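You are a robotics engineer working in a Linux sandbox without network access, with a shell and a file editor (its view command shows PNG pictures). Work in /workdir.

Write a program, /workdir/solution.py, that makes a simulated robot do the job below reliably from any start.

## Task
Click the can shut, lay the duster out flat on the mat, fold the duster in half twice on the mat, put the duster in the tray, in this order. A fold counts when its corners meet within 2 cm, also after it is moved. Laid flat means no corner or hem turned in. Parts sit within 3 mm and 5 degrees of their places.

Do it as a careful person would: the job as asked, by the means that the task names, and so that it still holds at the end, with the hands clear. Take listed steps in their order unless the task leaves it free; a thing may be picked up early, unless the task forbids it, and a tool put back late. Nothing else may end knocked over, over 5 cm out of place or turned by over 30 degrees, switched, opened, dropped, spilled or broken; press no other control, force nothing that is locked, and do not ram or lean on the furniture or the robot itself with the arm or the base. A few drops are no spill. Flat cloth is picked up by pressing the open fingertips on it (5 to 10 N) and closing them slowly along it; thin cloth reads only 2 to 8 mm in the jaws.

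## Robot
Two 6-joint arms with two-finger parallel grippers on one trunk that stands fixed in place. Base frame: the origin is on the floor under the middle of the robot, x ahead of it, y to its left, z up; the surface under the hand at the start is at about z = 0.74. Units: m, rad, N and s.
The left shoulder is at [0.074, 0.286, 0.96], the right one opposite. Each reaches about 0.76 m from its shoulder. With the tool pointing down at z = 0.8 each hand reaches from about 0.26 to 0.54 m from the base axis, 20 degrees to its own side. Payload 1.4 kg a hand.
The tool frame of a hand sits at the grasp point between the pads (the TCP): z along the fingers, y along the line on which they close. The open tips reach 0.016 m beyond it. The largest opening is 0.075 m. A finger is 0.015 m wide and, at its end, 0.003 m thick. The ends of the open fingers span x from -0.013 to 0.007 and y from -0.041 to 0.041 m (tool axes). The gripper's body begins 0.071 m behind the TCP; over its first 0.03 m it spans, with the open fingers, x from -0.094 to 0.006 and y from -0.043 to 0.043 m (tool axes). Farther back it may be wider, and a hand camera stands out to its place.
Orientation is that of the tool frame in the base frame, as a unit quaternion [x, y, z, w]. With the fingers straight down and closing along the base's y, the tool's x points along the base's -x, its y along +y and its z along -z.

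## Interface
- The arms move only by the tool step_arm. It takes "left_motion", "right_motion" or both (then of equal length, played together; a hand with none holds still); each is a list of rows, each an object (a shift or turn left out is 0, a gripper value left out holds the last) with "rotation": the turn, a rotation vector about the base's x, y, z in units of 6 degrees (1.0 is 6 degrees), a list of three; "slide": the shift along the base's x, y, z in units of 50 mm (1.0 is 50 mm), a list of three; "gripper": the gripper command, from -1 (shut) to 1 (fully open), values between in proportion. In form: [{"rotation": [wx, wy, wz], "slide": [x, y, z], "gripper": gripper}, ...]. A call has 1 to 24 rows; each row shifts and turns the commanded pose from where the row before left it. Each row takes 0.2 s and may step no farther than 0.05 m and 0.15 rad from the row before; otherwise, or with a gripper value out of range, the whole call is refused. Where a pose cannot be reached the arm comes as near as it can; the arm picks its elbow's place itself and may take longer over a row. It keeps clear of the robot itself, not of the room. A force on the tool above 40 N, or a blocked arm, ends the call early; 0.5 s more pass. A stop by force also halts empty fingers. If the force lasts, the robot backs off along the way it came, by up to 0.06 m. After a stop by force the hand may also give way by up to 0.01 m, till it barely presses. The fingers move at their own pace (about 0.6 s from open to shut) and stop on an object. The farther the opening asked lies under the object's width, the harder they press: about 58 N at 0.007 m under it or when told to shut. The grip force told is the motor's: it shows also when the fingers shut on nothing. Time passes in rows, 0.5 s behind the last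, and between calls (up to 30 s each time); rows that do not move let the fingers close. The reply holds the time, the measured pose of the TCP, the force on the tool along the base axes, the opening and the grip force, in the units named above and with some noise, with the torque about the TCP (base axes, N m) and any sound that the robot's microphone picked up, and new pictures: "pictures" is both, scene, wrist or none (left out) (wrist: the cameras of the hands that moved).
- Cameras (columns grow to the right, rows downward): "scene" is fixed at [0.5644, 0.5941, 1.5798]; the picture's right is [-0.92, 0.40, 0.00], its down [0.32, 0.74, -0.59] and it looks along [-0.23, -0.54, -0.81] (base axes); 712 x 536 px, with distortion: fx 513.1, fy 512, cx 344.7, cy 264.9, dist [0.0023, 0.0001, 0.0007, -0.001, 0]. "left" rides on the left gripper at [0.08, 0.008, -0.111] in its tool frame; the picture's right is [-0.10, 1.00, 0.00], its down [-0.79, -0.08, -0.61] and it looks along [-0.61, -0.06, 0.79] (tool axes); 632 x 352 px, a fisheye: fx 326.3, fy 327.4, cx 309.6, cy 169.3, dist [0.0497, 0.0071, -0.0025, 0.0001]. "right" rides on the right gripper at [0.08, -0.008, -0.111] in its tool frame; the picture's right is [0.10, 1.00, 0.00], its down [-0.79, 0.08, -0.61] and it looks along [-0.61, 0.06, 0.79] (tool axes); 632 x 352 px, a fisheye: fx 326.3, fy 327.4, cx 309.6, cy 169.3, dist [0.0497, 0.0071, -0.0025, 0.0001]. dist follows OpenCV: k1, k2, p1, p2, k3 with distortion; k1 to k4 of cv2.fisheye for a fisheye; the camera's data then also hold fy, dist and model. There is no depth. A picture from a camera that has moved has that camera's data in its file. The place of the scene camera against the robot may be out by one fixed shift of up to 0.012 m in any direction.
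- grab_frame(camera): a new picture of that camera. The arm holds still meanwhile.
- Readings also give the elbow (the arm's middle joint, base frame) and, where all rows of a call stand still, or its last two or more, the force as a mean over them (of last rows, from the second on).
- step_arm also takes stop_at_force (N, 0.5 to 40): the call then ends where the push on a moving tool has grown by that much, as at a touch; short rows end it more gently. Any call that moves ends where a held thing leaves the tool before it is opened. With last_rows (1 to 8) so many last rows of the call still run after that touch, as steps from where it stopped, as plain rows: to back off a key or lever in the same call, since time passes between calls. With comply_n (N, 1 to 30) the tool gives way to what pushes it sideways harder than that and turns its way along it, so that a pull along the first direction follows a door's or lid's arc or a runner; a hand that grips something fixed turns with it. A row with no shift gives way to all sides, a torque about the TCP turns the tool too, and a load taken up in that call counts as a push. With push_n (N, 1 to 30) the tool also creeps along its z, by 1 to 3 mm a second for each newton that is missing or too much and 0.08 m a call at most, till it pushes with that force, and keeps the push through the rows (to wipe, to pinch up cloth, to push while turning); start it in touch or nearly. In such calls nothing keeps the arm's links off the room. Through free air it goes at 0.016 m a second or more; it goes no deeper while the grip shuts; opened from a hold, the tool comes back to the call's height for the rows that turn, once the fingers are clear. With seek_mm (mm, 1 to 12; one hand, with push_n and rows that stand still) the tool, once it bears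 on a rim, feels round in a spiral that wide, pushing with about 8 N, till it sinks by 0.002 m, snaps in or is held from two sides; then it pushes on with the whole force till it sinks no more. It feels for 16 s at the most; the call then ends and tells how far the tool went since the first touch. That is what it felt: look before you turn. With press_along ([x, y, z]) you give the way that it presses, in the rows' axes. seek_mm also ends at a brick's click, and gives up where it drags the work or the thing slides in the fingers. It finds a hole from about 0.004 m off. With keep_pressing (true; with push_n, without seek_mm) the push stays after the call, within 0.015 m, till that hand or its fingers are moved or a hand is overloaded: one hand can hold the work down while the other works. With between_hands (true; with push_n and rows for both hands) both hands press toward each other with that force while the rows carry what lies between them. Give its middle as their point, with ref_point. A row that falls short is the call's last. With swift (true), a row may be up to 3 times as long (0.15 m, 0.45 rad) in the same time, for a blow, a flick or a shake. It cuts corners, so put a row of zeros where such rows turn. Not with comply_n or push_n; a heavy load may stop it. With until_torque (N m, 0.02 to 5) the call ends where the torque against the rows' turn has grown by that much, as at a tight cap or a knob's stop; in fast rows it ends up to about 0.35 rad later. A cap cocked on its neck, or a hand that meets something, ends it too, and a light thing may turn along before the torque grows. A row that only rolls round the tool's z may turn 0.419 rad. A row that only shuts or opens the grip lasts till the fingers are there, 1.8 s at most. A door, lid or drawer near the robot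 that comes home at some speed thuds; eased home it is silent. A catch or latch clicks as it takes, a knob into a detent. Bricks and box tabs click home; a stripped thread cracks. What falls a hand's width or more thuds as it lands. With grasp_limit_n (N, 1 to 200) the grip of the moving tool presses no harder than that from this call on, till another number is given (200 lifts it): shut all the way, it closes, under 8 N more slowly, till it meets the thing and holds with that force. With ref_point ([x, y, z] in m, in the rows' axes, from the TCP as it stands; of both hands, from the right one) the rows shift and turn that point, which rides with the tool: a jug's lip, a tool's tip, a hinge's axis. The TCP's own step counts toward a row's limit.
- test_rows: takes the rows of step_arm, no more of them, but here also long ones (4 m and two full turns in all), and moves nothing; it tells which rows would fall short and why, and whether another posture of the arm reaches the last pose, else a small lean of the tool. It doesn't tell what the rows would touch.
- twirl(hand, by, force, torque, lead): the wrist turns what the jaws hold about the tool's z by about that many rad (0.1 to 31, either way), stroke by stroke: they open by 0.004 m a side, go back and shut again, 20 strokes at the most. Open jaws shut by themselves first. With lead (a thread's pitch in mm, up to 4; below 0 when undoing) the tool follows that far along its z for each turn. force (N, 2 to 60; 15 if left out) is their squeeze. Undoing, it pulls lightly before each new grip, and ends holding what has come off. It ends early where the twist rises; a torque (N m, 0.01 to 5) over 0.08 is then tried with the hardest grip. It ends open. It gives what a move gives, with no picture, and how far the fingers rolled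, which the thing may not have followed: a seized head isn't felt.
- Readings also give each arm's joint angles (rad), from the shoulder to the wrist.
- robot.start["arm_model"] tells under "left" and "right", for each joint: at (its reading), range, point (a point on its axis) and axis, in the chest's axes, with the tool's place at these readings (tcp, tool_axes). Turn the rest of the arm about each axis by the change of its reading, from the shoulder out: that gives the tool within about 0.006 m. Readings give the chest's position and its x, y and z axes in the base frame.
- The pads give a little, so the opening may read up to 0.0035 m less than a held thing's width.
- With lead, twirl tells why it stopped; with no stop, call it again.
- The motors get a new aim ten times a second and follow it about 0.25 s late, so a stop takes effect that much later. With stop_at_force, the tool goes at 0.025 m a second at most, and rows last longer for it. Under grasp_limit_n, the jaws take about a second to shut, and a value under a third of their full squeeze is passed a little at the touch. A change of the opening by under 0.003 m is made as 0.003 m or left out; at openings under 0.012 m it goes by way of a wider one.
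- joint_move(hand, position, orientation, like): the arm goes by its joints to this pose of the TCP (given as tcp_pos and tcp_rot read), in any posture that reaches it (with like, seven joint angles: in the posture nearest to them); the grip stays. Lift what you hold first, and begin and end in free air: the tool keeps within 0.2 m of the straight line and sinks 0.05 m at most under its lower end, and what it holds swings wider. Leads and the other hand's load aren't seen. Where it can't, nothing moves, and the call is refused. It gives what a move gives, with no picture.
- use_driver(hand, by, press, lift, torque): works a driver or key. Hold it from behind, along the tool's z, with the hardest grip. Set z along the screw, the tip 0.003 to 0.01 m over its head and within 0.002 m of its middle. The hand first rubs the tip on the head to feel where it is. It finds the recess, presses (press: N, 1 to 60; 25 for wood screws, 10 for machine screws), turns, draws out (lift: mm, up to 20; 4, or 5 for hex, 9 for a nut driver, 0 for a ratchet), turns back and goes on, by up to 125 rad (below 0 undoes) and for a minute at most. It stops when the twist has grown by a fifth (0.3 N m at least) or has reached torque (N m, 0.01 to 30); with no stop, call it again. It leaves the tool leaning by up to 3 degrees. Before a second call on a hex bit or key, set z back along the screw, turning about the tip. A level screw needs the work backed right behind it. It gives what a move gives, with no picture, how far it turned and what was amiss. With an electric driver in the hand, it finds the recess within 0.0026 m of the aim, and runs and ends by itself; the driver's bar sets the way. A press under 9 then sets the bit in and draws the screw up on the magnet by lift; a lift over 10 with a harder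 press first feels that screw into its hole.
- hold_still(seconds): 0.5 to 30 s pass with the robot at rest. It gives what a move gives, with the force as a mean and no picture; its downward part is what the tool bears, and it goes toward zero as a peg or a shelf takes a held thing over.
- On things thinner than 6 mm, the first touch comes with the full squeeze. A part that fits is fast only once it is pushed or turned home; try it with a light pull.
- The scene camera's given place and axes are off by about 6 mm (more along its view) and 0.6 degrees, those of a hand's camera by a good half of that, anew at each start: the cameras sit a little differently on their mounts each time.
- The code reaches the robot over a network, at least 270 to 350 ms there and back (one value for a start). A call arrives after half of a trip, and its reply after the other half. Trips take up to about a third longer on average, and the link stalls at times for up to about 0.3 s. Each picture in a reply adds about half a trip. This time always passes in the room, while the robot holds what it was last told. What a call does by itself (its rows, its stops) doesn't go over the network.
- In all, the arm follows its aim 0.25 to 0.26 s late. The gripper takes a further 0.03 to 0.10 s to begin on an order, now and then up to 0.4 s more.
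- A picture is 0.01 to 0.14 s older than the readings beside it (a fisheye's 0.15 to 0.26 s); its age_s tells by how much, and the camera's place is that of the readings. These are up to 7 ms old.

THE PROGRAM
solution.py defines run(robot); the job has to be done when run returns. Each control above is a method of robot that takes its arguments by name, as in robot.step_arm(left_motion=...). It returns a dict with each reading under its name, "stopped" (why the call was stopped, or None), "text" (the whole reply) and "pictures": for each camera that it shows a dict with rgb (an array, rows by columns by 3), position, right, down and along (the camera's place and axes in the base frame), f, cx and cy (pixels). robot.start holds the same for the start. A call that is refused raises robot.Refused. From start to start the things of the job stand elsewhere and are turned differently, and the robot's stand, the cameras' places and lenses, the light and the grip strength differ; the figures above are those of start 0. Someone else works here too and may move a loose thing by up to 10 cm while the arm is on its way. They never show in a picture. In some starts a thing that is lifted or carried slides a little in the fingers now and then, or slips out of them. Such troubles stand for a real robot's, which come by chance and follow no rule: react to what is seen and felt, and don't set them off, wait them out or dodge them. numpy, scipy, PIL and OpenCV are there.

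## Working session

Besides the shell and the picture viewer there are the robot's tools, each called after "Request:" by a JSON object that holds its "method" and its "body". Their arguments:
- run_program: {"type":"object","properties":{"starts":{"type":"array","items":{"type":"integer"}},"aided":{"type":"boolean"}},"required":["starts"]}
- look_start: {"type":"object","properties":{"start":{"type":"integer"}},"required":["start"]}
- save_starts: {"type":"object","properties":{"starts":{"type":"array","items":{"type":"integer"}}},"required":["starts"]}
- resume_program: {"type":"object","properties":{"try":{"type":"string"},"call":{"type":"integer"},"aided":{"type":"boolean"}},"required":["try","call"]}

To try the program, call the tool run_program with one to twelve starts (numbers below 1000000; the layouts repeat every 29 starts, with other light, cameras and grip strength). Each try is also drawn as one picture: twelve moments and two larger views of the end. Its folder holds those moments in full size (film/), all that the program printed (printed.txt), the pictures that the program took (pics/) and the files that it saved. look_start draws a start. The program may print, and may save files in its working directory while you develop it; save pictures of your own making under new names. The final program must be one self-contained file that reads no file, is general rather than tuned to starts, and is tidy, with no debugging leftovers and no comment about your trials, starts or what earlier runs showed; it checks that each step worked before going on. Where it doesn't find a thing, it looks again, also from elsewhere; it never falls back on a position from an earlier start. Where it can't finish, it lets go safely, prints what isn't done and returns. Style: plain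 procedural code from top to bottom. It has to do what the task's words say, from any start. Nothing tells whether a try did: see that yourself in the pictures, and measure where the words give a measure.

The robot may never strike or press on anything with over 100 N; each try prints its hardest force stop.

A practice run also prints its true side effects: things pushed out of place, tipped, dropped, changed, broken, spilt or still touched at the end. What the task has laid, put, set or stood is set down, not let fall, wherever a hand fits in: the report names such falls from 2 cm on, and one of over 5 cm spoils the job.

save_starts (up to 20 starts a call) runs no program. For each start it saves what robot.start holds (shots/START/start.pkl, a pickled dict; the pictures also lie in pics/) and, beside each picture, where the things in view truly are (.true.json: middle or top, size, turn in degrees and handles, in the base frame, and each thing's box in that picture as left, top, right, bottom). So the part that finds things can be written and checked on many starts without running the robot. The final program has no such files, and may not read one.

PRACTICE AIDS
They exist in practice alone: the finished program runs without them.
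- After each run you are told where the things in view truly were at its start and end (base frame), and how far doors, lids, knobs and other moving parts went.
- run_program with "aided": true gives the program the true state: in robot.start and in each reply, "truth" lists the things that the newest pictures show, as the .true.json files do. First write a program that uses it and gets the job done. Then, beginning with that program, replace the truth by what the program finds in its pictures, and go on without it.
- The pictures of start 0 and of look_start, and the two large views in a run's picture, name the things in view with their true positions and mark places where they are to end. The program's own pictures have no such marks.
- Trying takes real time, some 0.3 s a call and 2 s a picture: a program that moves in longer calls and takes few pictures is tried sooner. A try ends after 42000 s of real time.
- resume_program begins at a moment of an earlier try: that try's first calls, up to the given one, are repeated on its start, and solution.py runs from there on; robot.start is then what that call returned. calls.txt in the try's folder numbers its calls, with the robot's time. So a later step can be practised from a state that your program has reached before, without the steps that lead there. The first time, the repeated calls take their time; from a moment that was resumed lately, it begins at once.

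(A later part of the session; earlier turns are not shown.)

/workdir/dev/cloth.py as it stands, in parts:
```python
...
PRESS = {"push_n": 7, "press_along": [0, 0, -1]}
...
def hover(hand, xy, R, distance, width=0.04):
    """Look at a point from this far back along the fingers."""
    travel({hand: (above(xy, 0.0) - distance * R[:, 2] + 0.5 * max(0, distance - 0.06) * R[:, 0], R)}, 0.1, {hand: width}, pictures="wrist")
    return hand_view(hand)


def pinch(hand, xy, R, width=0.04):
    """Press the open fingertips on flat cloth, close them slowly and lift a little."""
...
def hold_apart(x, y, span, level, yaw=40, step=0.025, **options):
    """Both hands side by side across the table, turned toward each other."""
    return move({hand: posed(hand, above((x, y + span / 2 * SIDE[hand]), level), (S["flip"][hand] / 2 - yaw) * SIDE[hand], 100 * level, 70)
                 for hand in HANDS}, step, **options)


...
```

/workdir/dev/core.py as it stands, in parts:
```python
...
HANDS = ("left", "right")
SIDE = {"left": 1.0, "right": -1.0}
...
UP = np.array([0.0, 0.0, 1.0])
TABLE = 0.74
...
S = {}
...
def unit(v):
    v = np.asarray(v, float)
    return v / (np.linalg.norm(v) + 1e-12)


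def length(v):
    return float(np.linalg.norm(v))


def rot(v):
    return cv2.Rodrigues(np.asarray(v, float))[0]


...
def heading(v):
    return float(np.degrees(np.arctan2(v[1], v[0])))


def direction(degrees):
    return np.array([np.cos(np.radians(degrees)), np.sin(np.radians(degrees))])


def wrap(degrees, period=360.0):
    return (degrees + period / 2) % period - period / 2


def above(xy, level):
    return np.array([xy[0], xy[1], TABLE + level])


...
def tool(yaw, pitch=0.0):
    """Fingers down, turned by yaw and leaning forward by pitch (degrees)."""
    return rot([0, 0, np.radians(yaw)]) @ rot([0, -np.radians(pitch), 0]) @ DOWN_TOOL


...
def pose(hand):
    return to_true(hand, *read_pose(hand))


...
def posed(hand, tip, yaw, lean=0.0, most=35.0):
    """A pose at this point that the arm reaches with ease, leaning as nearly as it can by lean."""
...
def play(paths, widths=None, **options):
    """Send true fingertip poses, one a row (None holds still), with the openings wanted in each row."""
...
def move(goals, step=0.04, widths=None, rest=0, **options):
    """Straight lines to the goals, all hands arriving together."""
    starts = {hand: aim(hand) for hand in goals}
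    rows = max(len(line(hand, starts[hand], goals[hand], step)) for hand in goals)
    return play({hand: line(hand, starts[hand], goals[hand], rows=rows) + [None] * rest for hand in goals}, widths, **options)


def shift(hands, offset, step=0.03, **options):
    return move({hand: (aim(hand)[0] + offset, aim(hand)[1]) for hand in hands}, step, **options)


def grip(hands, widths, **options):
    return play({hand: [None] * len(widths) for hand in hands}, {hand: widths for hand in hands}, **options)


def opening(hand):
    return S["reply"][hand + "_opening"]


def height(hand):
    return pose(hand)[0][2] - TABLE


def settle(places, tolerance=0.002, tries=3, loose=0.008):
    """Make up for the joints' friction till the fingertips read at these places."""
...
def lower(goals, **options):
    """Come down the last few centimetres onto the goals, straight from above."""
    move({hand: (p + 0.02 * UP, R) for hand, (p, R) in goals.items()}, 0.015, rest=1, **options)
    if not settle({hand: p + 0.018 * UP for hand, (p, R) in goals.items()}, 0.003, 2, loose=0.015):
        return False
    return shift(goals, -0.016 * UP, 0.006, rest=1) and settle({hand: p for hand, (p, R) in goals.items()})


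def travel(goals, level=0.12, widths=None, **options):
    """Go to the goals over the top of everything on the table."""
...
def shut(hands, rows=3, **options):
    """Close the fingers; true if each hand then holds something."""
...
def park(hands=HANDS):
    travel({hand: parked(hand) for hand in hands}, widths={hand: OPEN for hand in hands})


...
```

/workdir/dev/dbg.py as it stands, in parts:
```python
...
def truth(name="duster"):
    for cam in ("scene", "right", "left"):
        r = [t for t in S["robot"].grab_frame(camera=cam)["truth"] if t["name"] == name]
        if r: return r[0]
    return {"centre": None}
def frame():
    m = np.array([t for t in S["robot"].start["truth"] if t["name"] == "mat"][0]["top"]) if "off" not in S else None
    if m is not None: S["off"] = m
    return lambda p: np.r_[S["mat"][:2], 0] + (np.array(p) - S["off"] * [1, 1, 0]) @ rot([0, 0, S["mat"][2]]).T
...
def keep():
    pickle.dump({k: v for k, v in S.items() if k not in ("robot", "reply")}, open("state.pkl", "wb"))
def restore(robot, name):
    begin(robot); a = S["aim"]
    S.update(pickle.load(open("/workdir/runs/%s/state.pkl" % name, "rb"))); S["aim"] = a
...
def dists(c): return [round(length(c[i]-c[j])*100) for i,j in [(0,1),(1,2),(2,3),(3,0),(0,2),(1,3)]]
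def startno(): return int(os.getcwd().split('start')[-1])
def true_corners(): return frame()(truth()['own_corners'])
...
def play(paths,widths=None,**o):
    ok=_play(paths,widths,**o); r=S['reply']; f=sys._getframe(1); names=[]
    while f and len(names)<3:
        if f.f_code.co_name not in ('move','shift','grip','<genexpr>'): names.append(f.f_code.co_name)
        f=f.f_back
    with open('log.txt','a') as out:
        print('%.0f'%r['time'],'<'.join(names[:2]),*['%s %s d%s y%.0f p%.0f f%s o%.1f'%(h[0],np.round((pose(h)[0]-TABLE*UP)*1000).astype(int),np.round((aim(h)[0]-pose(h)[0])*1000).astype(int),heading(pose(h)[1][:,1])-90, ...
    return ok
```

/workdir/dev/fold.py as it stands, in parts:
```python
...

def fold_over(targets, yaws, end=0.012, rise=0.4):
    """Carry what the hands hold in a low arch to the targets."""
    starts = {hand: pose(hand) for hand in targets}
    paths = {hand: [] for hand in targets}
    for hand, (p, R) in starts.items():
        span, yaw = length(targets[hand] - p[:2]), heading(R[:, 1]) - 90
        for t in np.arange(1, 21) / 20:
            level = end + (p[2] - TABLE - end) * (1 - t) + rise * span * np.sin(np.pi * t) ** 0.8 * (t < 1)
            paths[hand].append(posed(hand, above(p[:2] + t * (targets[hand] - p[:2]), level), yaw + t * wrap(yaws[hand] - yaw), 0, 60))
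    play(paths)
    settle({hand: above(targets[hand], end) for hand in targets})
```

View /workdir/tmp/a.png

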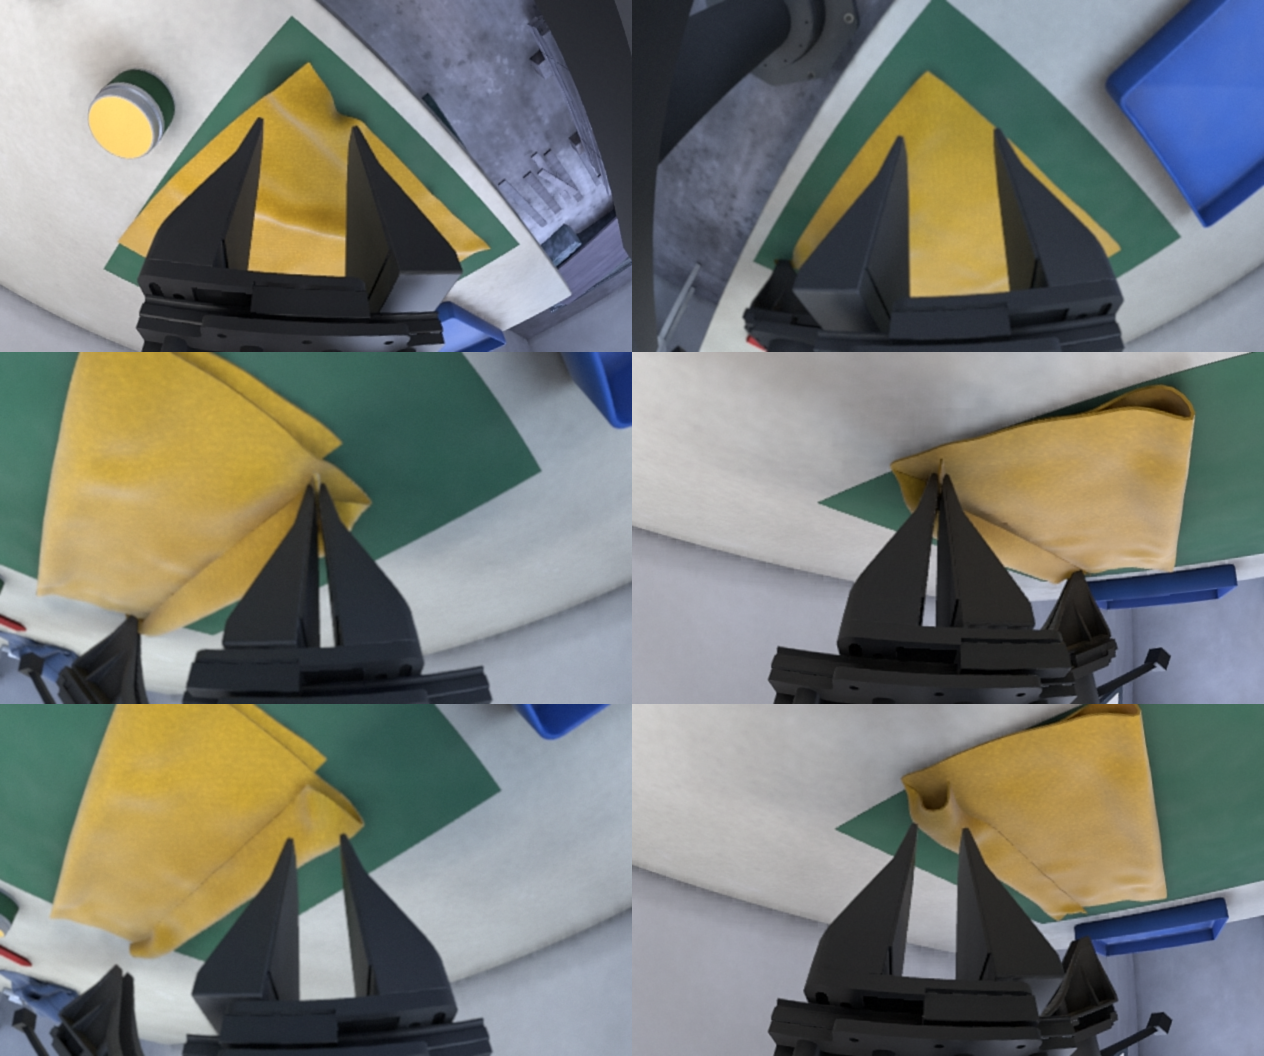

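```bash
cd /workdir/dev; python3 - <<'E'
s=open('fold.py').read()
s=s[:s.index('def fold_over')]+'''def fold_over(targets, yaws, end=0.04, rise=1.0):
    """Carry what the hands hold in a taut arch toward the targets, and stop this high over the table."""
    paths = {hand: [] for hand in targets}
    for hand, target in targets.items():
        p, R = pose(hand)
        middle, half, yaw = (target + p[:2]) / 2, (target - p[:2]) / 2, heading(R[:, 1]) - 90
        for t in np.arange(1, 21) / 20:
            angle = 0.25 + t * (np.pi - 0.25 - np.arcsin(end / length(half) / rise))
            paths[hand].append(posed(hand, above(middle - half * np.cos(angle), rise * length(half) * np.sin(angle)), yaw + t * wrap(yaws[hand] - yaw), -20 * t, 60))
    play({hand: path + [None] for hand, path in paths.items()})
    settle({hand: paths[hand][-1][0] for hand in targets}, 0.003, 2)
'''
open('fold.py','w').write(s)
E
cat > e19.py <<'E'
RUN={3:'025_start3',8:'025_start8',5:'027_start5',19:'026_start19'}
def pairs(tag):
    t=truth(); c=frame()(t['own_corners']); print(tag,'open %.2f top %.3f'%(t['lies_open'],t['top_z']),((c-TABLE*UP)*1000).round().astype(int).tolist(),dists(c)); return c
def run(robot):
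    restore(robot,RUN[startno()])
    c=pairs('held')
    tg={'right':c[2,:2]+0.012*direction(135),'left':c[3,:2]+0.012*direction(-135)}
    fold_over(tg,{'right':90,'left':-90}); robot.grab_frame(camera='left'); robot.grab_frame(camera='right'); pairs('over')
    grip(HANDS,[0.02,0.04,0.04]); shift(HANDS,0.04*UP,0.01,rest=1,pictures='wrist'); park(); pairs('done'); keep()
E
./mk.sh core.py things.py can.py tray.py see.py cloth.py fold.py dbg.py e19.py
cat > last.py <<'E'
import sys,glob,cv2,numpy as np,os
r=sorted(glob.glob('/workdir/runs/*'))[-1] if sys.argv[1]=='-' else '/workdir/runs/'+sys.argv[1]
n=int(sys.argv[2]); cols=int(sys.argv[3]) if len(sys.argv)>3 else 3; W=1260//cols
fs=[f for f in sorted(glob.glob(r+'/pics/*.png')) if 'scene' not in f or len(sys.argv)>4][-n:]
ims=[]
for f in fs:
    im=cv2.imread(f)
    if 'scene' in f: im=im[130:130+264,120:120+474]
    im=cv2.resize(im,(W,W*352//632),interpolation=cv2.INTER_AREA); cv2.putText(im,os.path.basename(f)[:-4],(3,12),0,.45,(0,0,255),1); ims.append(im)
while len(ims)%cols: ims.append(0*ims[0])
cv2.imwrite('/workdir/tmp/a.png',np.vstack([np.hstack(ims[i:i+cols]) for i in range(0,len(ims),cols)]))
E
```

```text
dups ['play']
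```

Request:
{"method": "resume_program", "body": {"try": "027_start5", "call": 97, "aided": true}}

```text
start 5: the program ran to its end; ended at 223 s after 11 calls; force stops 0; side effects: none; picture: runs/028_start5/film.png
truly, at the start (base frame, m): wax can middle [0.385, -0.018, 0.759], turned 49.0 degrees; wax can lid middle [0.328, -0.136, 0.746], turned 102.0 degrees; duster middle [0.566, -0.032, 0.761], its own corners [[0.52, 0.029, 0.741], [0.477, -0.042, 0.762], [0.624, -0.02, 0.742], [0.635, 0.037, 0.754]], 22% lying open; mat top [0.46, 0.205, 0.74], turned -90.0 degrees; tray top [0.529, 0.399, 0.744], turned -69.0 degrees; crayon middle [0.371, -0.261, 0.748], turned -20.0 degrees; tray middle [0.529, 0.399, 0.755], turned -69.0 degrees
truly, at the end (base frame, m): wax can middle [0.385, -0.018, 0.759], turned 49.0 degrees; wax can lid middle [0.328, -0.136, 0.746], turned 102.0 degrees; duster middle [0.528, 0.174, 0.745], its own corners [[0.531, 0.31, 0.75], [0.533, 0.031, 0.745], [0.561, 0.03, 0.741], [0.568, 0.326, 0.741]], 43% lying open; mat top [0.46, 0.205, 0.74], turned -90.0 degrees; tray top [0.503, 0.522, 0.744], turned -90.0 degrees; crayon middle [0.371, -0.261, 0.748], turned -20.0 degrees; blue shorts middle [0.475, -0.525, 0.766], its own corners (two of the hem, then the upper outer ends) [[0.503, -0.448, 0.741], [0.511, -0.625, 0.741], [0.47, -0.514, 0.761], [0.5, -0.505, 0.768]], the middle of its top edge [0.515, -0.454, 0.765], 21% lying open; tray middle [0.503, 0.522, 0.755], turned -90.0 degrees
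held open 0.89 top 0.766 [[289, 333, 26], [290, 58, 1], [565, 28, 1], [571, 325, 2]] [28, 28, 30, 28, 41, 39]
over open 0.38 top 0.807 [[552, 321, 39], [545, 41, 38], [564, 29, 1], [571, 325, 1]] [28, 4, 30, 4, 29, 29]
done open 0.43 top 0.762 [[534, 309, 10], [536, 30, 5], [564, 29, 1], [571, 325, 1]] [28, 3, 30, 4, 28, 30]
```

```bash
cd /workdir/dev; python3 last.py - 4 2; cat ../runs/028_start5/log.txt
```

```text
209 fold_over<run r [547  42  55] d[  3  -5 -15] y-270 p47 f[-1  2  1] o1.9 l [560 305  50] d[ -3  11 -10] y-90 p-17 f[-3 -2  0] o1.9  
210 settle<fold_over r [549  43  43] d[  5 -11 -18] y-269 p48 f[-3  2  1] o1.9 l [561 310  37] d[-7 18 -7] y-91 p-17 f[ 1 -4  1] o1.9  
212 settle<fold_over r [549  46  44] d[  6 -20 -22] y-268 p49 f[1 5 1] o1.9 l [552 313  25] d[-3 22  8] y-91 p-17 f[ 4 -6 -1] o1.9  
215 run<<module> l [550 335  27] d[-1  0  6] y-90 p-19 f[ 5 -1 -2] o40.0 r [558  26  41] d[ -3   0 -19] y90 p48 f[1 1 0] o40.0  
217 run<<module> l [544 337  59] d[ 5 -2 14] y-90 p-19 f[ 1  0 -2] o40.0 r [544  19  43] d[11  7 19] y90 p46 f[ 0  0 -2] o40.0  
223 travel<park l [228 416 237] d[-8 -6 -7] y19 p1 f[2 2 2] o75.1 r [ 218 -412  232] d[ 2  2 -2] y-20 p-1 f[-1  1 -1] o74.8  
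```

View /workdir/tmp/a.png

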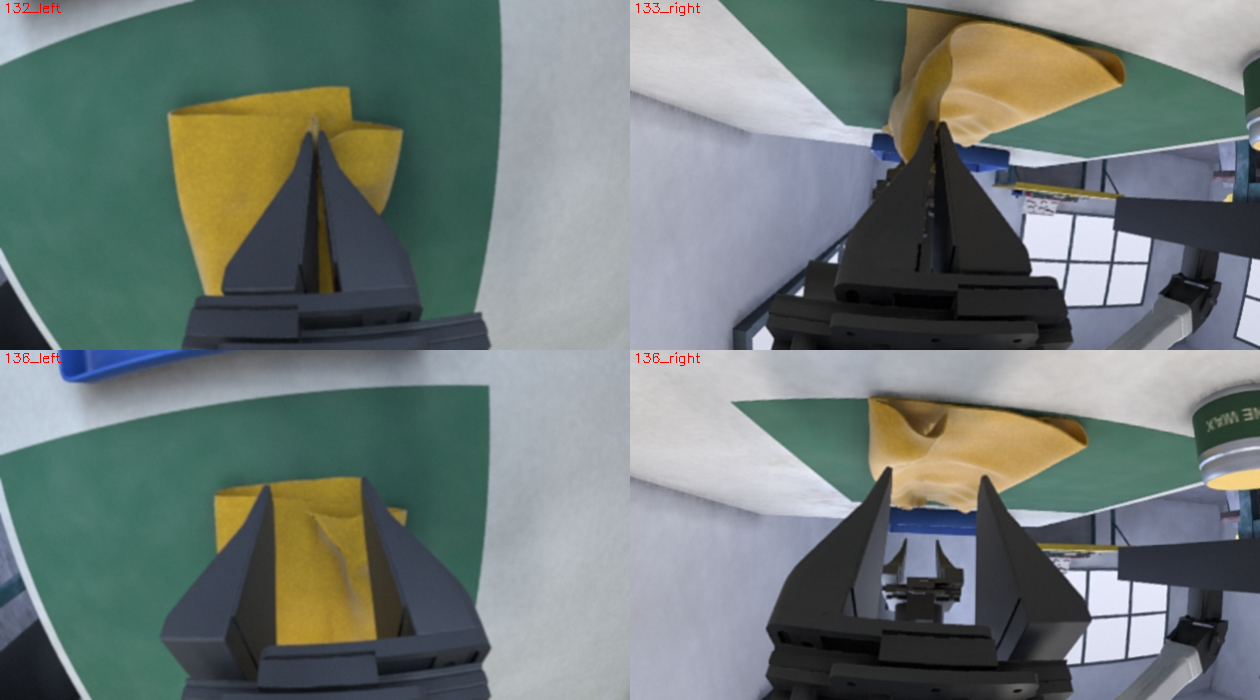

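```bash
cd /workdir/dev; cat > e19.py <<'E'
RUN={3:'025_start3',8:'025_start8',5:'027_start5',19:'026_start19'}
def pairs(tag):
    t=truth(); c=frame()(t['own_corners']); print(tag,'open %.2f top %.3f'%(t['lies_open'],t['top_z']),((c-TABLE*UP)*1000).round().astype(int).tolist(),dists(c)); return c
def run(robot):
    restore(robot,RUN[startno()])
    x,y=0.32,S['mat'][1]
    hold_apart(x+0.03,y,0.255,0.15); hold_apart(x-0.05,y,0.255,0.33,rest=3); pairs('hang')
    for along,level in ((-0.06,0.29),(0.03,0.22),(0.17,0.13)):
        hold_apart(x+along,y,0.255,level)
    pairs('half')
    for along,level in ((0.1,0.12),(0.04,0.07)):
        hold_apart(x+along,y,0.255,level,rest=0)
    grip(HANDS,[0,0],pictures='wrist'); c=pairs('back')
    tg={'right':c[2,:2]+0.012*direction(45),'left':c[3,:2]+0.012*direction(-45)}
    m=(tg['left']+tg['right'])/2; d=unit(tg['left']-tg['right'])*0.13
    move({h:posed(h,above(m+d*SIDE[h],0.015),-45*SIDE[h]) for h in HANDS},0.015,rest=1)
    settle({h:above(m+d*SIDE[h],0.012) for h in HANDS},0.003,2); pairs('over')
    grip(HANDS,[0.02,0.03,0.03]); shift(HANDS,0.06*UP,0.01,rest=1,pictures='wrist'); park(); pairs('done'); keep()
E
./mk.sh core.py things.py can.py tray.py see.py cloth.py fold.py dbg.py e19.py
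```

```text
dups ['play']
```

Request:
{"method": "resume_program", "body": {"try": "027_start5", "call": 97, "aided": true}}

```text
start 5: the program ran to its end; ended at 233 s after 18 calls; force stops 0; side effects: none; picture: runs/029_start5/film.png
truly, at the start (base frame, m): wax can middle [0.385, -0.018, 0.759], turned 49.0 degrees; wax can lid middle [0.328, -0.136, 0.746], turned 102.0 degrees; duster middle [0.566, -0.032, 0.761], its own corners [[0.52, 0.029, 0.741], [0.477, -0.042, 0.762], [0.624, -0.02, 0.742], [0.635, 0.037, 0.754]], 22% lying open; mat top [0.46, 0.205, 0.74], turned -90.0 degrees; tray top [0.529, 0.399, 0.744], turned -69.0 degrees; crayon middle [0.371, -0.261, 0.748], turned -20.0 degrees; tray middle [0.529, 0.399, 0.755], turned -69.0 degrees
truly, at the end (base frame, m): wax can middle [0.385, -0.018, 0.759], turned 49.0 degrees; wax can lid middle [0.328, -0.136, 0.746], turned 102.0 degrees; duster middle [0.392, 0.202, 0.745], its own corners [[0.337, 0.346, 0.748], [0.311, 0.07, 0.741], [0.321, 0.06, 0.744], [0.343, 0.352, 0.741]], 46% lying open; mat top [0.46, 0.205, 0.74], turned -90.0 degrees; tray top [0.503, 0.522, 0.744], turned -90.0 degrees; crayon middle [0.371, -0.261, 0.748], turned -20.0 degrees; blue shorts middle [0.475, -0.525, 0.766], its own corners (two of the hem, then the upper outer ends) [[0.503, -0.448, 0.741], [0.511, -0.625, 0.741], [0.47, -0.514, 0.761], [0.5, -0.505, 0.768]], the middle of its top edge [0.515, -0.454, 0.765], 21% lying open; tray middle [0.503, 0.522, 0.755], turned -90.0 degrees
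hang open 0.10 top 1.093 [[255, 344, 328], [261, 68, 318], [280, 82, 69], [327, 360, 100]] [28, 25, 28, 24, 37, 37]
half open 0.61 top 0.896 [[480, 340, 145], [472, 64, 133], [325, 59, 4], [343, 352, 1]] [28, 20, 29, 20, 35, 34]
back open 0.46 top 0.831 [[351, 341, 80], [352, 65, 79], [324, 59, 4], [346, 351, 1]] [28, 8, 29, 8, 29, 30]
over open 0.46 top 0.766 [[348, 344, 23], [326, 67, 13], [324, 59, 4], [346, 351, 1]] [28, 1, 29, 2, 29, 28]
done open 0.46 top 0.770 [[340, 345, 8], [314, 69, 1], [324, 59, 4], [346, 351, 1]] [28, 1, 29, 1, 29, 28]
```

```bash
cd /workdir/dev; python3 last.py - 9 3 s; cat ../runs/029_start5/log.txt
```

```text
206 hold_apart<run l [354 333 149] d[-4 -2  1] y-40 p15 f[ 0 -1 -2] o1.9 r [344  74 140] d[ 6  2 10] y40 p13 f[-1  0 -1] o1.9  
209 hold_apart<run l [272 334 331] d[-2 -2 -1] y-39 p42 f[ 0 -1  0] o1.9 r [270  77 324] d[ 0 -1  6] y41 p31 f[ 0 -1 -2] o1.9  
211 hold_apart<run l [259 328 297] d[ 1  4 -7] y-39 p41 f[0 0 2] o1.9 r [259  71 285] d[1 5 5] y40 p27 f[2 5 1] o1.9  
212 hold_apart<run l [346 329 223] d[ 4  3 -3] y-41 p23 f[-2 -1 -2] o1.9 r [346  70 225] d[ 4  6 -5] y39 p22 f[-3 -3 -2] o1.9  
215 hold_apart<run l [494 331 137] d[-4  1 -7] y-41 p14 f[-4  0 -1] o2.2 r [482  69 136] d[ 8  7 -6] y39 p28 f[-5 -2  0] o1.9  
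217 hold_apart<run l [419 330 123] d[ 1  1 -3] y-40 p12 f[4 0 0] o2.2 r [422  75 118] d[-2  1  2] y41 p20 f[2 2 1] o1.9  
218 hold_apart<run l [358 331  71] d[ 2  0 -1] y-40 p7 f[3 0 0] o2.2 r [362  73  80] d[ -2   3 -10] y40 p8 f[-4 -4 -1] o1.9  
220 run<<module> l [362 332  72] d[-2  0 -2] y-41 p8 f[2 1 0] o2.2 r [361  73  80] d[ -1   4 -10] y40 p8 f[-4 -4 -1] o1.9  
222 run<<module> l [358 333  25] d[ -4   1 -10] y-44 p1 f[-1  0  2] o2.2 r [336  74  29] d[ -3   2 -14] y44 p3 f[-1 -1  1] o1.9  
224 settle<run l [356 335  12] d[ -6   1 -10] y-45 p1 f[ 0 -1  2] o2.2 r [334  75  13] d[ -4   2 -15] y44 p3 f[0 0 0] o1.9  
226 run<<module> l [356 337  11] d[-6 -1 -9] y-45 p1 f[1 0 1] o30.0 r [334  75  13] d[ -4   2 -15] y44 p3 f[-1 -1  0] o30.0  
228 run<<module> l [347 337  59] d[3 0 3] y-45 p-0 f[ 0  1 -2] o30.0 r [326  65  46] d[ 4 13 12] y45 p-0 f[ 0  1 -2] o30.0  
233 travel<park l [222 411 230] d[-2 -1  0] y19 p-1 f[ 0 -1 -2] o74.5 r [ 214 -415  230] d[6 5 0] y-20 p-1 f[-1  1 -1] o74.8  
```

View /workdir/tmp/a.png

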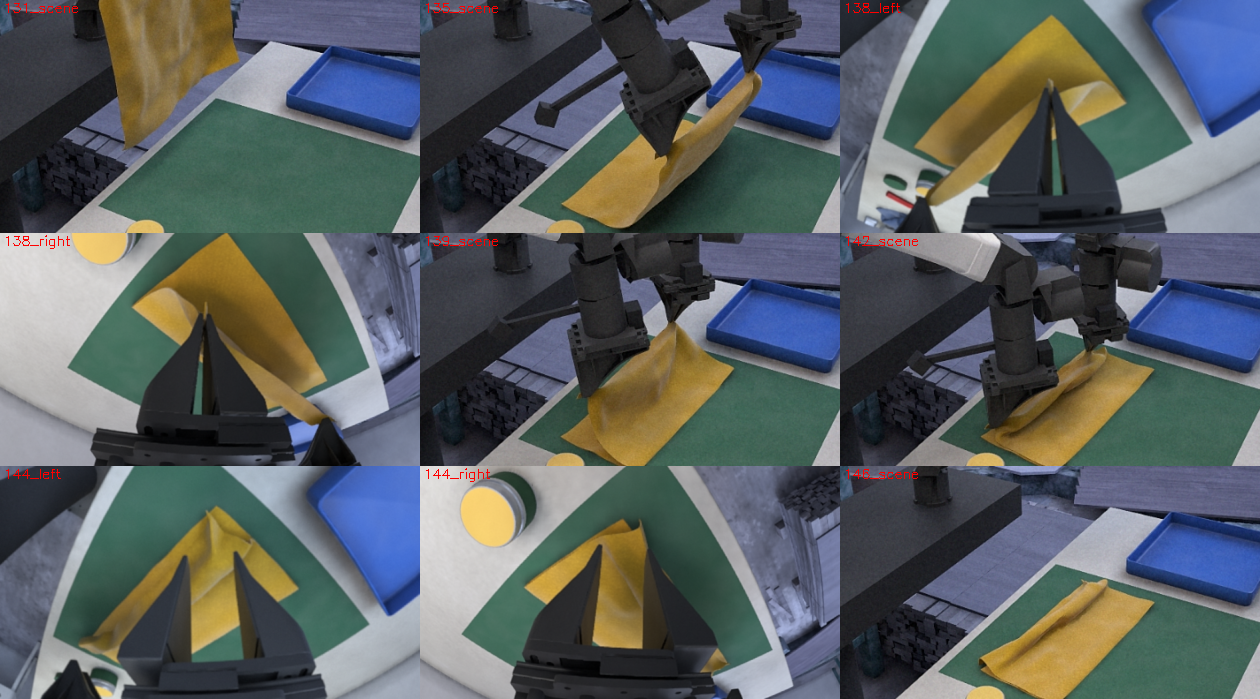

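```bash
cd /workdir/dev; cat > e19.py <<'E'
RUN={3:'025_start3',8:'025_start8',5:'027_start5',19:'026_start19'}
def pairs(tag):
    t=truth(); c=frame()(t['own_corners']); print(tag,'open %.2f top %.3f'%(t['lies_open'],t['top_z']),((c-TABLE*UP)*1000).round().astype(int).tolist(),dists(c)); return c
def run(robot):
    restore(robot,RUN[startno()])
    x,y=0.32,S['mat'][1]
    hold_apart(x+0.03,y,0.255,0.15); hold_apart(x-0.04,y,0.255,0.31,rest=3)
    for along,level in ((-0.05,0.26),(0.04,0.19),(0.215,0.09)):
        hold_apart(x+along,y,0.255,level)
    pairs('half')
    for along,level in ((0.15,0.08),(0.06,0.04)):
        hold_apart(x+along,y,0.255,level,rest=0)
    grip(HANDS,[0,0],pictures='wrist'); c=pairs('back')
    tg={'right':c[2,:2]+0.012*direction(45),'left':c[3,:2]+0.012*direction(-45)}
    m=(tg['left']+tg['right'])/2; d=unit(tg['left']-tg['right'])*0.13
    move({h:posed(h,above(m+d*SIDE[h],0.012),-45*SIDE[h]) for h in HANDS},0.015,rest=1)
    settle({h:above(m+d*SIDE[h],0.01) for h in HANDS},0.003,2); pairs('over')
    grip(HANDS,[0.02,0.03,0.03]); shift(HANDS,0.06*UP,0.01,rest=1,pictures='wrist'); park(); c=pairs('done'); keep()
    spot=(c[0,:2]+c[3,:2])/2+[0.072,-0.02]
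    R=tool(-90); hover('left',spot,R,0.07); pinch('left',spot,R); robot.grab_frame(camera='left'); pairs('pinched')
    def go(p,level,yaw,**o): move({'left':posed('left',above(p,level),yaw,60*level,70)},0.025,**o)
    go(spot+[0,-0.1],0.17,-90); go([0.40,y+0.07],0.31,-90,rest=3); pairs('hang')
    for along,level in ((-0.05,0.26),(0.04,0.19),(0.215,0.09)):
        go([0.40,y+0.02-along],level,-90)
    pairs('half')
    for along,level in ((0.15,0.08),(0.06,0.04)):
        go([0.40,y+0.02-along],level,-90)
    grip(['left'],[0,0],pictures='wrist'); c=pairs('back')
    t=(c[1,:2]+c[2,:2])/2+[0.072,-0.02]
    go(t,0.014,-90,rest=1); settle({'left':above(t,0.012)},0.003,2); pairs('over')
    grip(['left'],[0.02,0.03,0.03]); shift(['left'],0.08*UP,0.01,rest=1,pictures='wrist'); park(); c=pairs('done'); keep()
E
./mk.sh core.py things.py can.py tray.py see.py cloth.py fold.py dbg.py e19.py
```

```text
dups ['play']
```

Request:
{"method": "resume_program", "body": {"try": "027_start5", "call": 97, "aided": true}}

```text
start 5: the program ran to its end; ended at 287 s after 45 calls; force stops 0; side effects: none; picture: runs/030_start5/film.png
truly, at the start (base frame, m): wax can middle [0.385, -0.018, 0.759], turned 49.0 degrees; wax can lid middle [0.328, -0.136, 0.746], turned 102.0 degrees; duster middle [0.566, -0.032, 0.761], its own corners [[0.52, 0.029, 0.741], [0.477, -0.042, 0.762], [0.624, -0.02, 0.742], [0.635, 0.037, 0.754]], 22% lying open; mat top [0.46, 0.205, 0.74], turned -90.0 degrees; tray top [0.529, 0.399, 0.744], turned -69.0 degrees; crayon middle [0.371, -0.261, 0.748], turned -20.0 degrees; tray middle [0.529, 0.399, 0.755], turned -69.0 degrees
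truly, at the end (base frame, m): wax can middle [0.306, -0.043, 0.759], turned 45.0 degrees; wax can lid middle [0.328, -0.136, 0.746], turned 102.0 degrees; duster middle [0.405, 0.131, 0.742], its own corners [[0.372, 0.289, 0.75], [0.301, 0.011, 0.743], [0.3, 0.005, 0.742], [0.377, 0.289, 0.741]], 51% lying open; mat top [0.46, 0.205, 0.74], turned -90.0 degrees; tray top [0.503, 0.522, 0.744], turned -90.0 degrees; crayon middle [0.371, -0.261, 0.748], turned -20.0 degrees; blue shorts middle [0.475, -0.525, 0.766], its own corners (two of the hem, then the upper outer ends) [[0.503, -0.448, 0.741], [0.511, -0.625, 0.741], [0.47, -0.514, 0.761], [0.5, -0.505, 0.768]], the middle of its top edge [0.515, -0.454, 0.765], 21% lying open; tray middle [0.503, 0.522, 0.755], turned -90.0 degrees
half open 0.72 top 0.860 [[526, 341, 110], [519, 67, 96], [336, 63, 3], [357, 356, 1]] [27, 21, 29, 20, 35, 34]
back open 0.51 top 0.807 [[370, 343, 50], [372, 69, 53], [335, 63, 3], [360, 356, 1]] [27, 6, 29, 5, 29, 29]
over open 0.48 top 0.768 [[357, 348, 19], [334, 70, 10], [334, 63, 3], [359, 356, 1]] [28, 1, 29, 2, 29, 29]
done open 0.50 top 0.756 [[353, 352, 12], [332, 71, 2], [334, 63, 2], [359, 356, 1]] [28, 1, 29, 1, 29, 29]
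 pinch left yaw -90 lean -0 z 1.0 o 0.0
pinched open 0.50 top 0.756 [[370, 358, 10], [331, 75, 2], [331, 68, 2], [377, 360, 1]] [29, 1, 30, 1, 29, 29]
hang open 0.50 top 0.756 [[370, 358, 10], [331, 75, 2], [331, 68, 2], [377, 360, 1]] [29, 1, 30, 1, 29, 29]
half open 0.50 top 0.756 [[370, 358, 10], [331, 75, 2], [331, 68, 2], [377, 360, 1]] [29, 1, 30, 1, 29, 29]
back open 0.50 top 0.756 [[371, 359, 10], [333, 82, 4], [332, 75, 3], [377, 360, 1]] [28, 1, 29, 1, 29, 28]
over open 0.51 top 0.756 [[373, 286, 10], [328, 3, 3], [328, -3, 2], [378, 287, 1]] [29, 1, 29, 1, 29, 29]
done open 0.51 top 0.755 [[375, 288, 10], [304, 10, 3], [303, 4, 2], [380, 288, 1]] [29, 1, 29, 1, 29, 29]
```

```bash
cd /workdir/dev; python3 last.py - 15 3 s; cut -c1-110 ../runs/030_start5/log.txt | tail -20
```

```text
241 lower<pinch l [430 335  28] d[-2 -1  0] y-90 p0 f[0 0 1] o39.7  
242 lower<pinch l [431 335  12] d[-3 -1  0] y-90 p-0 f[1 0 1] o39.7  
244 settle<lower l [429 334   8] d[-3 -1 -1] y-90 p0 f[1 1 1] o39.7  
245 pinch<run l [429 334   2] d[-4 -1 -9] y-90 p-0 f[-2  0  7] o39.7  
253 shut<pinch l [428 335   1] d[-3 -2 -9] y-90 p-1 f[-2  0  7] o0.0  
255 pinch<run l [420 334   4] d[ 5  0 16] y-90 p-1 f[ 3  0 -1] o0.0  
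258 go<run l [428 235 153] d[ 0 -1 17] y-91 p10 f[ 0  1 -2] o0.0  
260 go<run l [406 259 265] d[-6 15 45] y-90 p9 f[ 0 -1 -2] o0.0  
262 go<run l [399 262 218] d[ 1 12 42] y-90 p9 f[ 4 -1  2] o0.0  
264 go<run l [402 179 160] d[-2  5 30] y-91 p13 f[0 0 1] o0.0  
266 go<run l [404  -4  57] d[-4 13 33] y-91 p7 f[-4  3  0] o0.0  
268 go<run l [397  68  37] d[ 3  6 43] y-89 p5 f[ 2 -2 -2] o0.0  
270 go<run l [399 153   2] d[ 1 11 38] y-89 p3 f[ 3 -2  2] o0.0  
271 run<<module> l [399 153   2] d[ 1 11 38] y-90 p3 f[ 2 -2  1] o0.0  
274 go<run l [420  55   1] d[-15   4  13] y-90 p-0 f[-3  5  6] o0.0  
275 settle<run l [414  54   1] d[-25   8  24] y-91 p0 f[ 5 -1  5] o0.0  
276 settle<run l [397  57   2] d[-17  10  34] y-91 p0 f[ 4 -2  2] o0.0  
279 run<<module> l [396  57   3] d[-16  10  33] y-91 p0 f[ 4 -2  2] o29.7  
281 run<<module> l [381  66  66] d[-1  2 50] y-90 p-1 f[ 0  0 -3] o30.0  
286 travel<park l [220 401 186] d[ 0  9 44] y20 p-0 f[ 0 -1 -2] o74.5 r [ 214 -415  232] d[ 6  5 -2] y-20 p-1 
```

View /workdir/tmp/a.png

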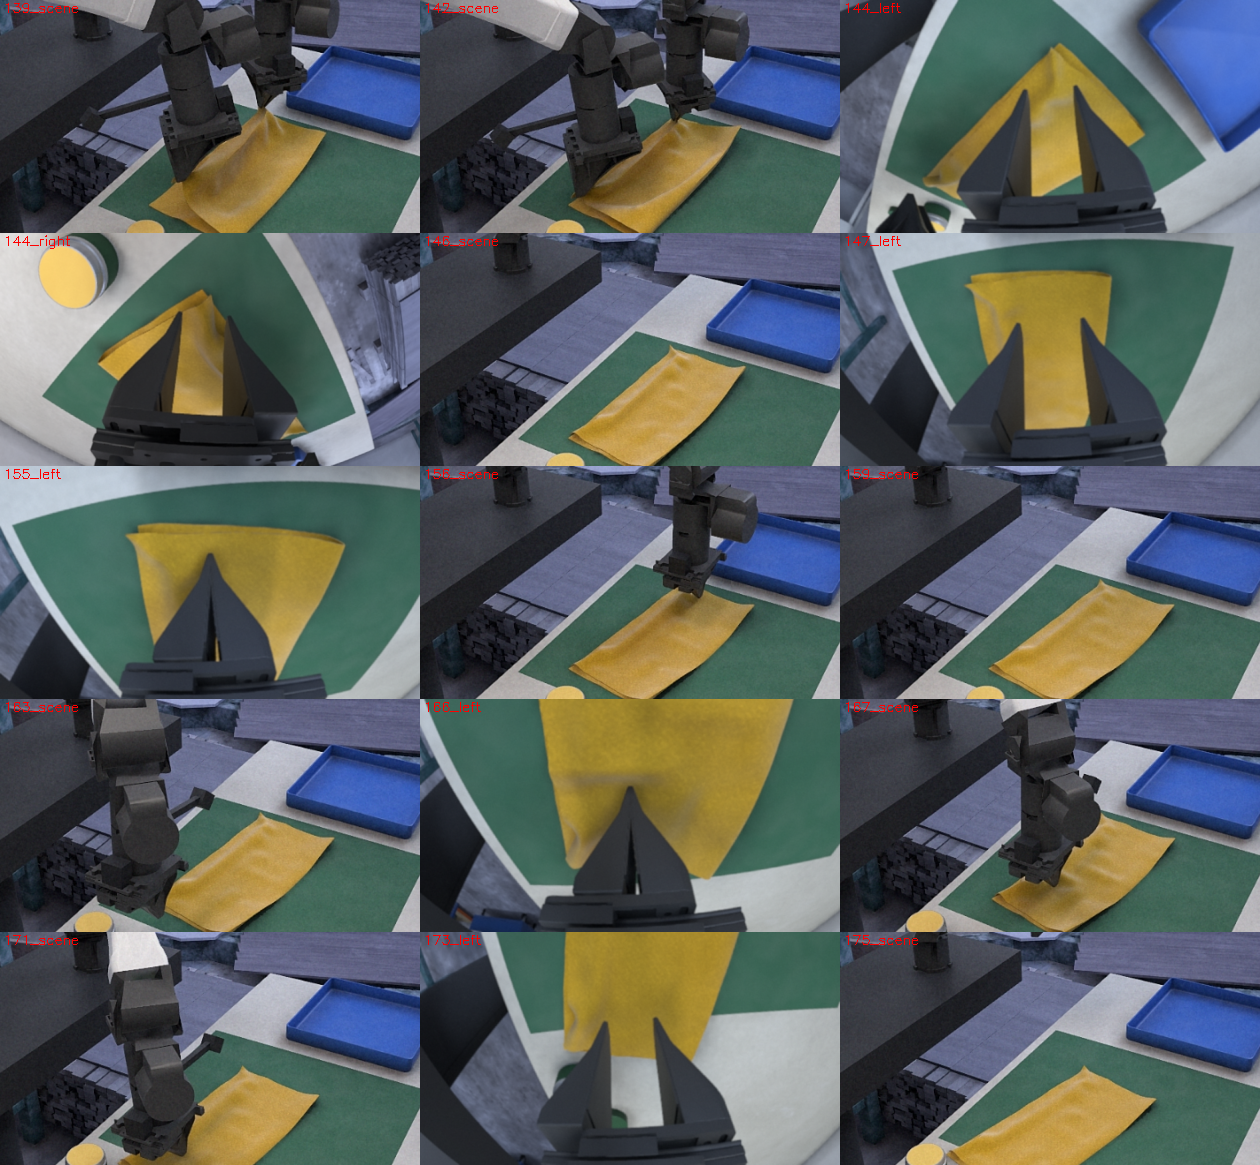

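```bash
cd /workdir/dev; grep -n "" ../runs/030_start5/calls.txt | sed -n 108,122p | tr '\n' ';'; python3 - <<'E'
s=open('dbg.py').read()
s=s.replace("y%.0f p%.0f f%s o%.1f'%","y%.0f p%.0f r%.1f f%s o%.1f'%").replace("np.degrees(np.arcsin(-pose(h)[1][2,0])),np.round(r[h+'_wrist_force'])","np.degrees(np.arcsin(-pose(h)[1][2,0])),np.degrees(np.arcsin(pose(h)[1][2,1])),np.round(r[h+'_wrist_force'])")
s=s.replace("r.get('heard') or '',file=out)","r.get('heard') or '',*[l[:150] for l in r['text'].split('\\n') if not l.startswith(('left_','right_','time','chest','stopped','heard')) and 'picture' not in l and l.strip()],file=out)")
s+='''def pairs(tag):
    t=truth(); c=frame()(t['own_corners']); print(tag,'open %.2f top %.3f'%(t['lies_open'],t['top_z']),((c-TABLE*UP)*1000).round().astype(int).tolist(),dists(c)); return c
'''
open('dbg.py','w').write(s)
E
cat > e20.py <<'E'
def run(robot):
    restore(robot,'030_start5')
    for k,(w,tilt) in enumerate(((0.04,0),(0.04,2),(0.04,-2),(0.06,0),(0.06,1.5),(0.06,-1.5))):
        c=true_corners(); spot=(c[0,:2]+c[3,:2])/2+[0.072,-0.02]
        R=tool(-90)@rot([np.radians(tilt),0,0]); travel({'left':(above(spot,0.04),R)},0.04,{'left':w})
        lower({'left':(above(spot,0.008),R)},widths={'left':w})
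        grip(['left'],[w]*5,**PRESS); r0=np.degrees(np.arcsin(pose('left')[1][2,1])); f0=S['reply']['left_wrist_force']; m0=S['reply']['left_moment']; z0=height('left')
        shut(['left'],6,**PRESS); o=opening('left'); r1=np.degrees(np.arcsin(pose('left')[1][2,1]))
        c1=true_corners(); print('w',w,'roll %.1f %.1f z %.1f %.1f o %.1f'%(r0,r1,z0*1000,height('left')*1000,o*1000),f0,m0,((c1-c)[[0,3],:2]*1000).round().tolist())
        if o>0.0005: robot.grab_frame(camera='left')
        grip(['left'],[0.01,0.02,0.03,w]); shift(['left'],0.05*UP,0.02)
    park(); pairs('end')
E
./mk.sh core.py things.py can.py tray.py see.py cloth.py fold.py dbg.py e20.py; cut -c1-60 ../runs/030_start5/log.txt | head -16
```

```text
108:108 222.6 s step_arm;109:109 223.8 s step_arm;110:110 224.2 s grab_frame;111:111 226.0 s step_arm;112:112 228.4 s step_arm;113:113 233.0 s step_arm;114:114 233.3 s grab_frame;115:115 238.6 s step_arm;116:116 240.6 s step_arm;117:117 242.3 s step_arm;118:118 243.5 s step_arm;119:119 245.4 s step_arm;120:120 253.0 s step_arm;121:121 254.7 s step_arm;122:122 255.0 s grab_frame;dups ['play']
206 hold_apart<run l [354 334 149] d[-4 -2  1] y-40 p15 f[ 0
209 hold_apart<run l [282 333 310] d[-2 -1  0] y-39 p47 f[ 0
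210 hold_apart<run l [272 329 271] d[ -2   2 -11] y-40 p26 f
212 hold_apart<run l [356 330 194] d[ 4  1 -4] y-41 p20 f[-3
215 hold_apart<run l [541 331 101] d[ -6   0 -11] y-41 p12 f
217 hold_apart<run l [467 333  80] d[ 3 -2  0] y-40 p7 f[4 0
219 hold_apart<run l [375 333  40] d[ 5 -2  0] y-40 p4 f[ 3 
220 run<<module> l [381 333  40] d[-1 -2  0] y-40 p5 f[ 2  1
223 run<<module> l [375 339  24] d[ -7   1 -12] y-44 p1 f[0 
224 settle<run l [366 339   9] d[ -5   1 -10] y-44 p1 f[ 0 -
226 run<<module> l [368 341   9] d[ -7  -1 -11] y-45 p1 f[1 
228 run<<module> l [359 340  55] d[ 2 -1  3] y-45 p-0 f[ 0  
233 travel<park l [223 410 229] d[-3  0  1] y19 p-1 f[-1  0 
239 travel<hover l [435 342  83] d[ -7  -3 -13] y-89 p-0 f[1
241 lower<pinch l [430 335  28] d[-2 -1  0] y-90 p0 f[0 0 1]
242 lower<pinch l [431 335  12] d[-3 -1  0] y-90 p-0 f[1 0 1
```

Request:
{"method": "resume_program", "body": {"try": "030_start5", "call": 114, "aided": true}}

```text
start 5: the program ran to its end; ended at 404 s after 78 calls; force stops 0; side effects: none; picture: runs/031_start5/film.png
truly, at the start (base frame, m): wax can middle [0.385, -0.018, 0.759], turned 49.0 degrees; wax can lid middle [0.328, -0.136, 0.746], turned 102.0 degrees; duster middle [0.566, -0.032, 0.761], its own corners [[0.52, 0.029, 0.741], [0.477, -0.042, 0.762], [0.624, -0.02, 0.742], [0.635, 0.037, 0.754]], 22% lying open; mat top [0.46, 0.205, 0.74], turned -90.0 degrees; tray top [0.529, 0.399, 0.744], turned -69.0 degrees; crayon middle [0.371, -0.261, 0.748], turned -20.0 degrees; tray middle [0.529, 0.399, 0.755], turned -69.0 degrees
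truly, at the end (base frame, m): wax can middle [0.385, -0.018, 0.759], turned 49.0 degrees; wax can lid middle [0.328, -0.136, 0.746], turned 102.0 degrees; duster middle [0.413, 0.223, 0.743], its own corners [[0.374, 0.379, 0.75], [0.325, 0.095, 0.741], [0.335, 0.076, 0.743], [0.345, 0.364, 0.741]], 50% lying open; mat top [0.46, 0.205, 0.74], turned -90.0 degrees; tray top [0.503, 0.522, 0.744], turned -90.0 degrees; crayon middle [0.371, -0.261, 0.748], turned -20.0 degrees; blue shorts middle [0.475, -0.525, 0.766], its own corners (two of the hem, then the upper outer ends) [[0.503, -0.448, 0.741], [0.511, -0.625, 0.741], [0.47, -0.514, 0.761], [0.5, -0.505, 0.768]], the middle of its top edge [0.515, -0.454, 0.765], 21% lying open; tray middle [0.503, 0.522, 0.755], turned -90.0 degrees
w 0.04 roll 1.4 2.5 z 1.7 1.1 o 1.9 [-0.6, 0.3, 7.0] [0.01, 0.18, -0.01] [[25.0, 12.0], [12.0, 4.0]]
w 0.04 roll -0.7 0.8 z 1.2 1.1 o 2.2 [-0.9, -1.3, 6.4] [0.01, 0.03, 0.0] [[31.0, 9.0], [6.0, 4.0]]
w 0.04 roll 3.4 4.2 z 2.6 1.3 o 3.8 [-1.3, -1.1, 7.1] [-0.02, 0.13, -0.01] [[20.0, 4.0], [21.0, 6.0]]
w 0.06 roll 1.3 2.0 z 2.0 1.1 o 3.5 [-1.1, -0.9, 8.5] [-0.01, 0.2, 0.04] [[38.0, -0.0], [19.0, 6.0]]
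w 0.06 roll -0.0 0.1 z 1.4 1.1 o 6.5 [-0.9, -0.2, 7.6] [-0.02, 0.18, 0.02] [[28.0, 4.0], [20.0, 9.0]]
w 0.06 roll 2.8 2.5 z 2.9 1.2 o 8.4 [-1.1, -1.6, 7.1] [-0.01, 0.23, 0.05] [[27.0, -1.0], [24.0, 9.0]]
end open 0.50 top 0.764 [[377, 378, 10], [328, 94, 1], [338, 75, 3], [348, 363, 1]] [29, 2, 29, 3, 31, 27]
```

```bash
cd /workdir/dev; python3 last.py - 6 3; cut -c1-200 ../runs/031_start5/log.txt | head -24
```

```text
239 travel<run l [421 336  48] d[ 7 -2 -8] y-88 p1 r-0.1 f[-3  0  0] o39.7   left joints allow a turn about the tool's z of: [0.524, -3.665]
240 lower<run l [426 336  39] d[  2  -2 -11] y-89 p1 r0.3 f[-1  0  0] o39.7   left joints allow a turn about the tool's z of: [0.524, -3.665]
241 settle<lower l [429 335  26] d[  2  -3 -11] y-89 p0 r0.4 f[-2  1  1] o39.7   left joints allow a turn about the tool's z of: [0.524, -3.665]
243 lower<run l [435 335  13] d[ -5  -3 -14] y-89 p1 r1.3 f[0 0 2] o39.7   left joints allow a turn about the tool's z of: [0.524, -3.665]
244 settle<lower l [428 335   7] d[ -4  -3 -13] y-89 p1 r1.1 f[0 0 2] o39.7   left joints allow a turn about the tool's z of: [0.524, -3.665]
246 run<<module> l [429 335   2] d[-5 -3 -9] y-89 p0 r1.4 f[-1  0  7] o39.7   left joints allow a turn about the tool's z of: [0.524, -3.665]
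250 shut<run l [435 336   1] d[-11  -5  -9] y-89 p-0 r2.5 f[-2 -1  9] o1.9   left joints allow a turn about the tool's z of: [0.524, -3.665]
253 run<<module> l [448 336   3] d[-24  -5 -11] y-89 p-0 r5.1 f[ 0 -1  8] o40.2   left joints allow a turn about the tool's z of: [0.524, -3.665]
254 run<<module> l [423 335  25] d[ 1 -3 17] y-89 p1 r0.2 f[ 1  1 -2] o40.5   left joints allow a turn about the tool's z of: [0.524, -3.665]
256 travel<run l [435 339  35] d[-1 -1  5] y-89 p1 r-0.5 f[-2  0  1] o40.5   left joints allow a turn about the tool's z of: [0.349, -3.665]
258 lower<run l [434 339  25] d[ 0 -1  3] y-89 p1 r-1.2 f[-1 -1  0] o40.5   left joints allow a turn about the tool's z of: [0.349, -3.665]
259 lower<run l [438 338  12] d[-4 -1  0] y-89 p1 r-0.8 f[0 0 2] o40.5   left joints allow a turn about the tool's z of: [0.349, -3.665]
260 settle<lower l [435 338   8] d[-5 -1  0] y-89 p1 r-0.7 f[0 0 2] o40.5   left joints allow a turn about the tool's z of: [0.349, -3.665]
262 run<<module> l [435 338   1] d[-6 -1 -9] y-89 p1 r-0.7 f[-1 -1  6] o40.5   left joints allow a turn about the tool's z of: [0.349, -3.665]
265 shut<run l [442 339   1] d[-12  -2  -9] y-89 p0 r0.8 f[-2 -1  8] o2.2   left joints allow a turn about the tool's z of: [0.349, -3.665]
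282 run<<module> l [452 340   2] d[-23  -3 -10] y-89 p-0 r2.9 f[0 1 9] o40.2   left joints allow a turn about the tool's z of: [0.349, -3.665]
284 run<<module> l [428 338  22] d[ 2 -1 20] y-89 p1 r-2.1 f[ 0  0 -2] o40.2   left joints allow a turn about the tool's z of: [0.349, -3.665]
286 travel<run l [428 339  23] d[ 3  0 17] y-89 p1 r0.9 f[ 4 -1  0] o40.2   left joints allow a turn about the tool's z of: [0.349, -3.665]
287 lower<run l [429 339  24] d[3 0 4] y-89 p1 r1.1 f[ 0  0 -2] o40.2   left joints allow a turn about the tool's z of: [0.349, -3.665]
288 settle<lower l [430 339  26] d[4 0 4] y-89 p1 r1.1 f[-1  0 -2] o40.2   left joints allow a turn about the tool's z of: [0.349, -3.665]
290 lower<run l [437 339  26] d[ -3   0 -12] y-89 p1 r2.6 f[0 0 2] o40.2   left joints allow a turn about the tool's z of: [0.349, -3.665]
291 settle<lower l [434 339  10] d[ -5   0 -14] y-89 p1 r2.9 f[ 1 -1  1] o40.2   left joints allow a turn about the tool's z of: [0.349, -3.665]
293 settle<lower l [433 339   8] d[ -7   0 -13] y-89 p1 r3.0 f[0 0 2] o40.2   left joints allow a turn about the tool's z of: [0.349, -3.665]
294 run<<module> l [434 340   3] d[-8  0 -9] y-89 p1 r3.4 f[-1 -1  7] o40.2   left joints allow a turn about the tool's z of: [0.349, -3.665]
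```

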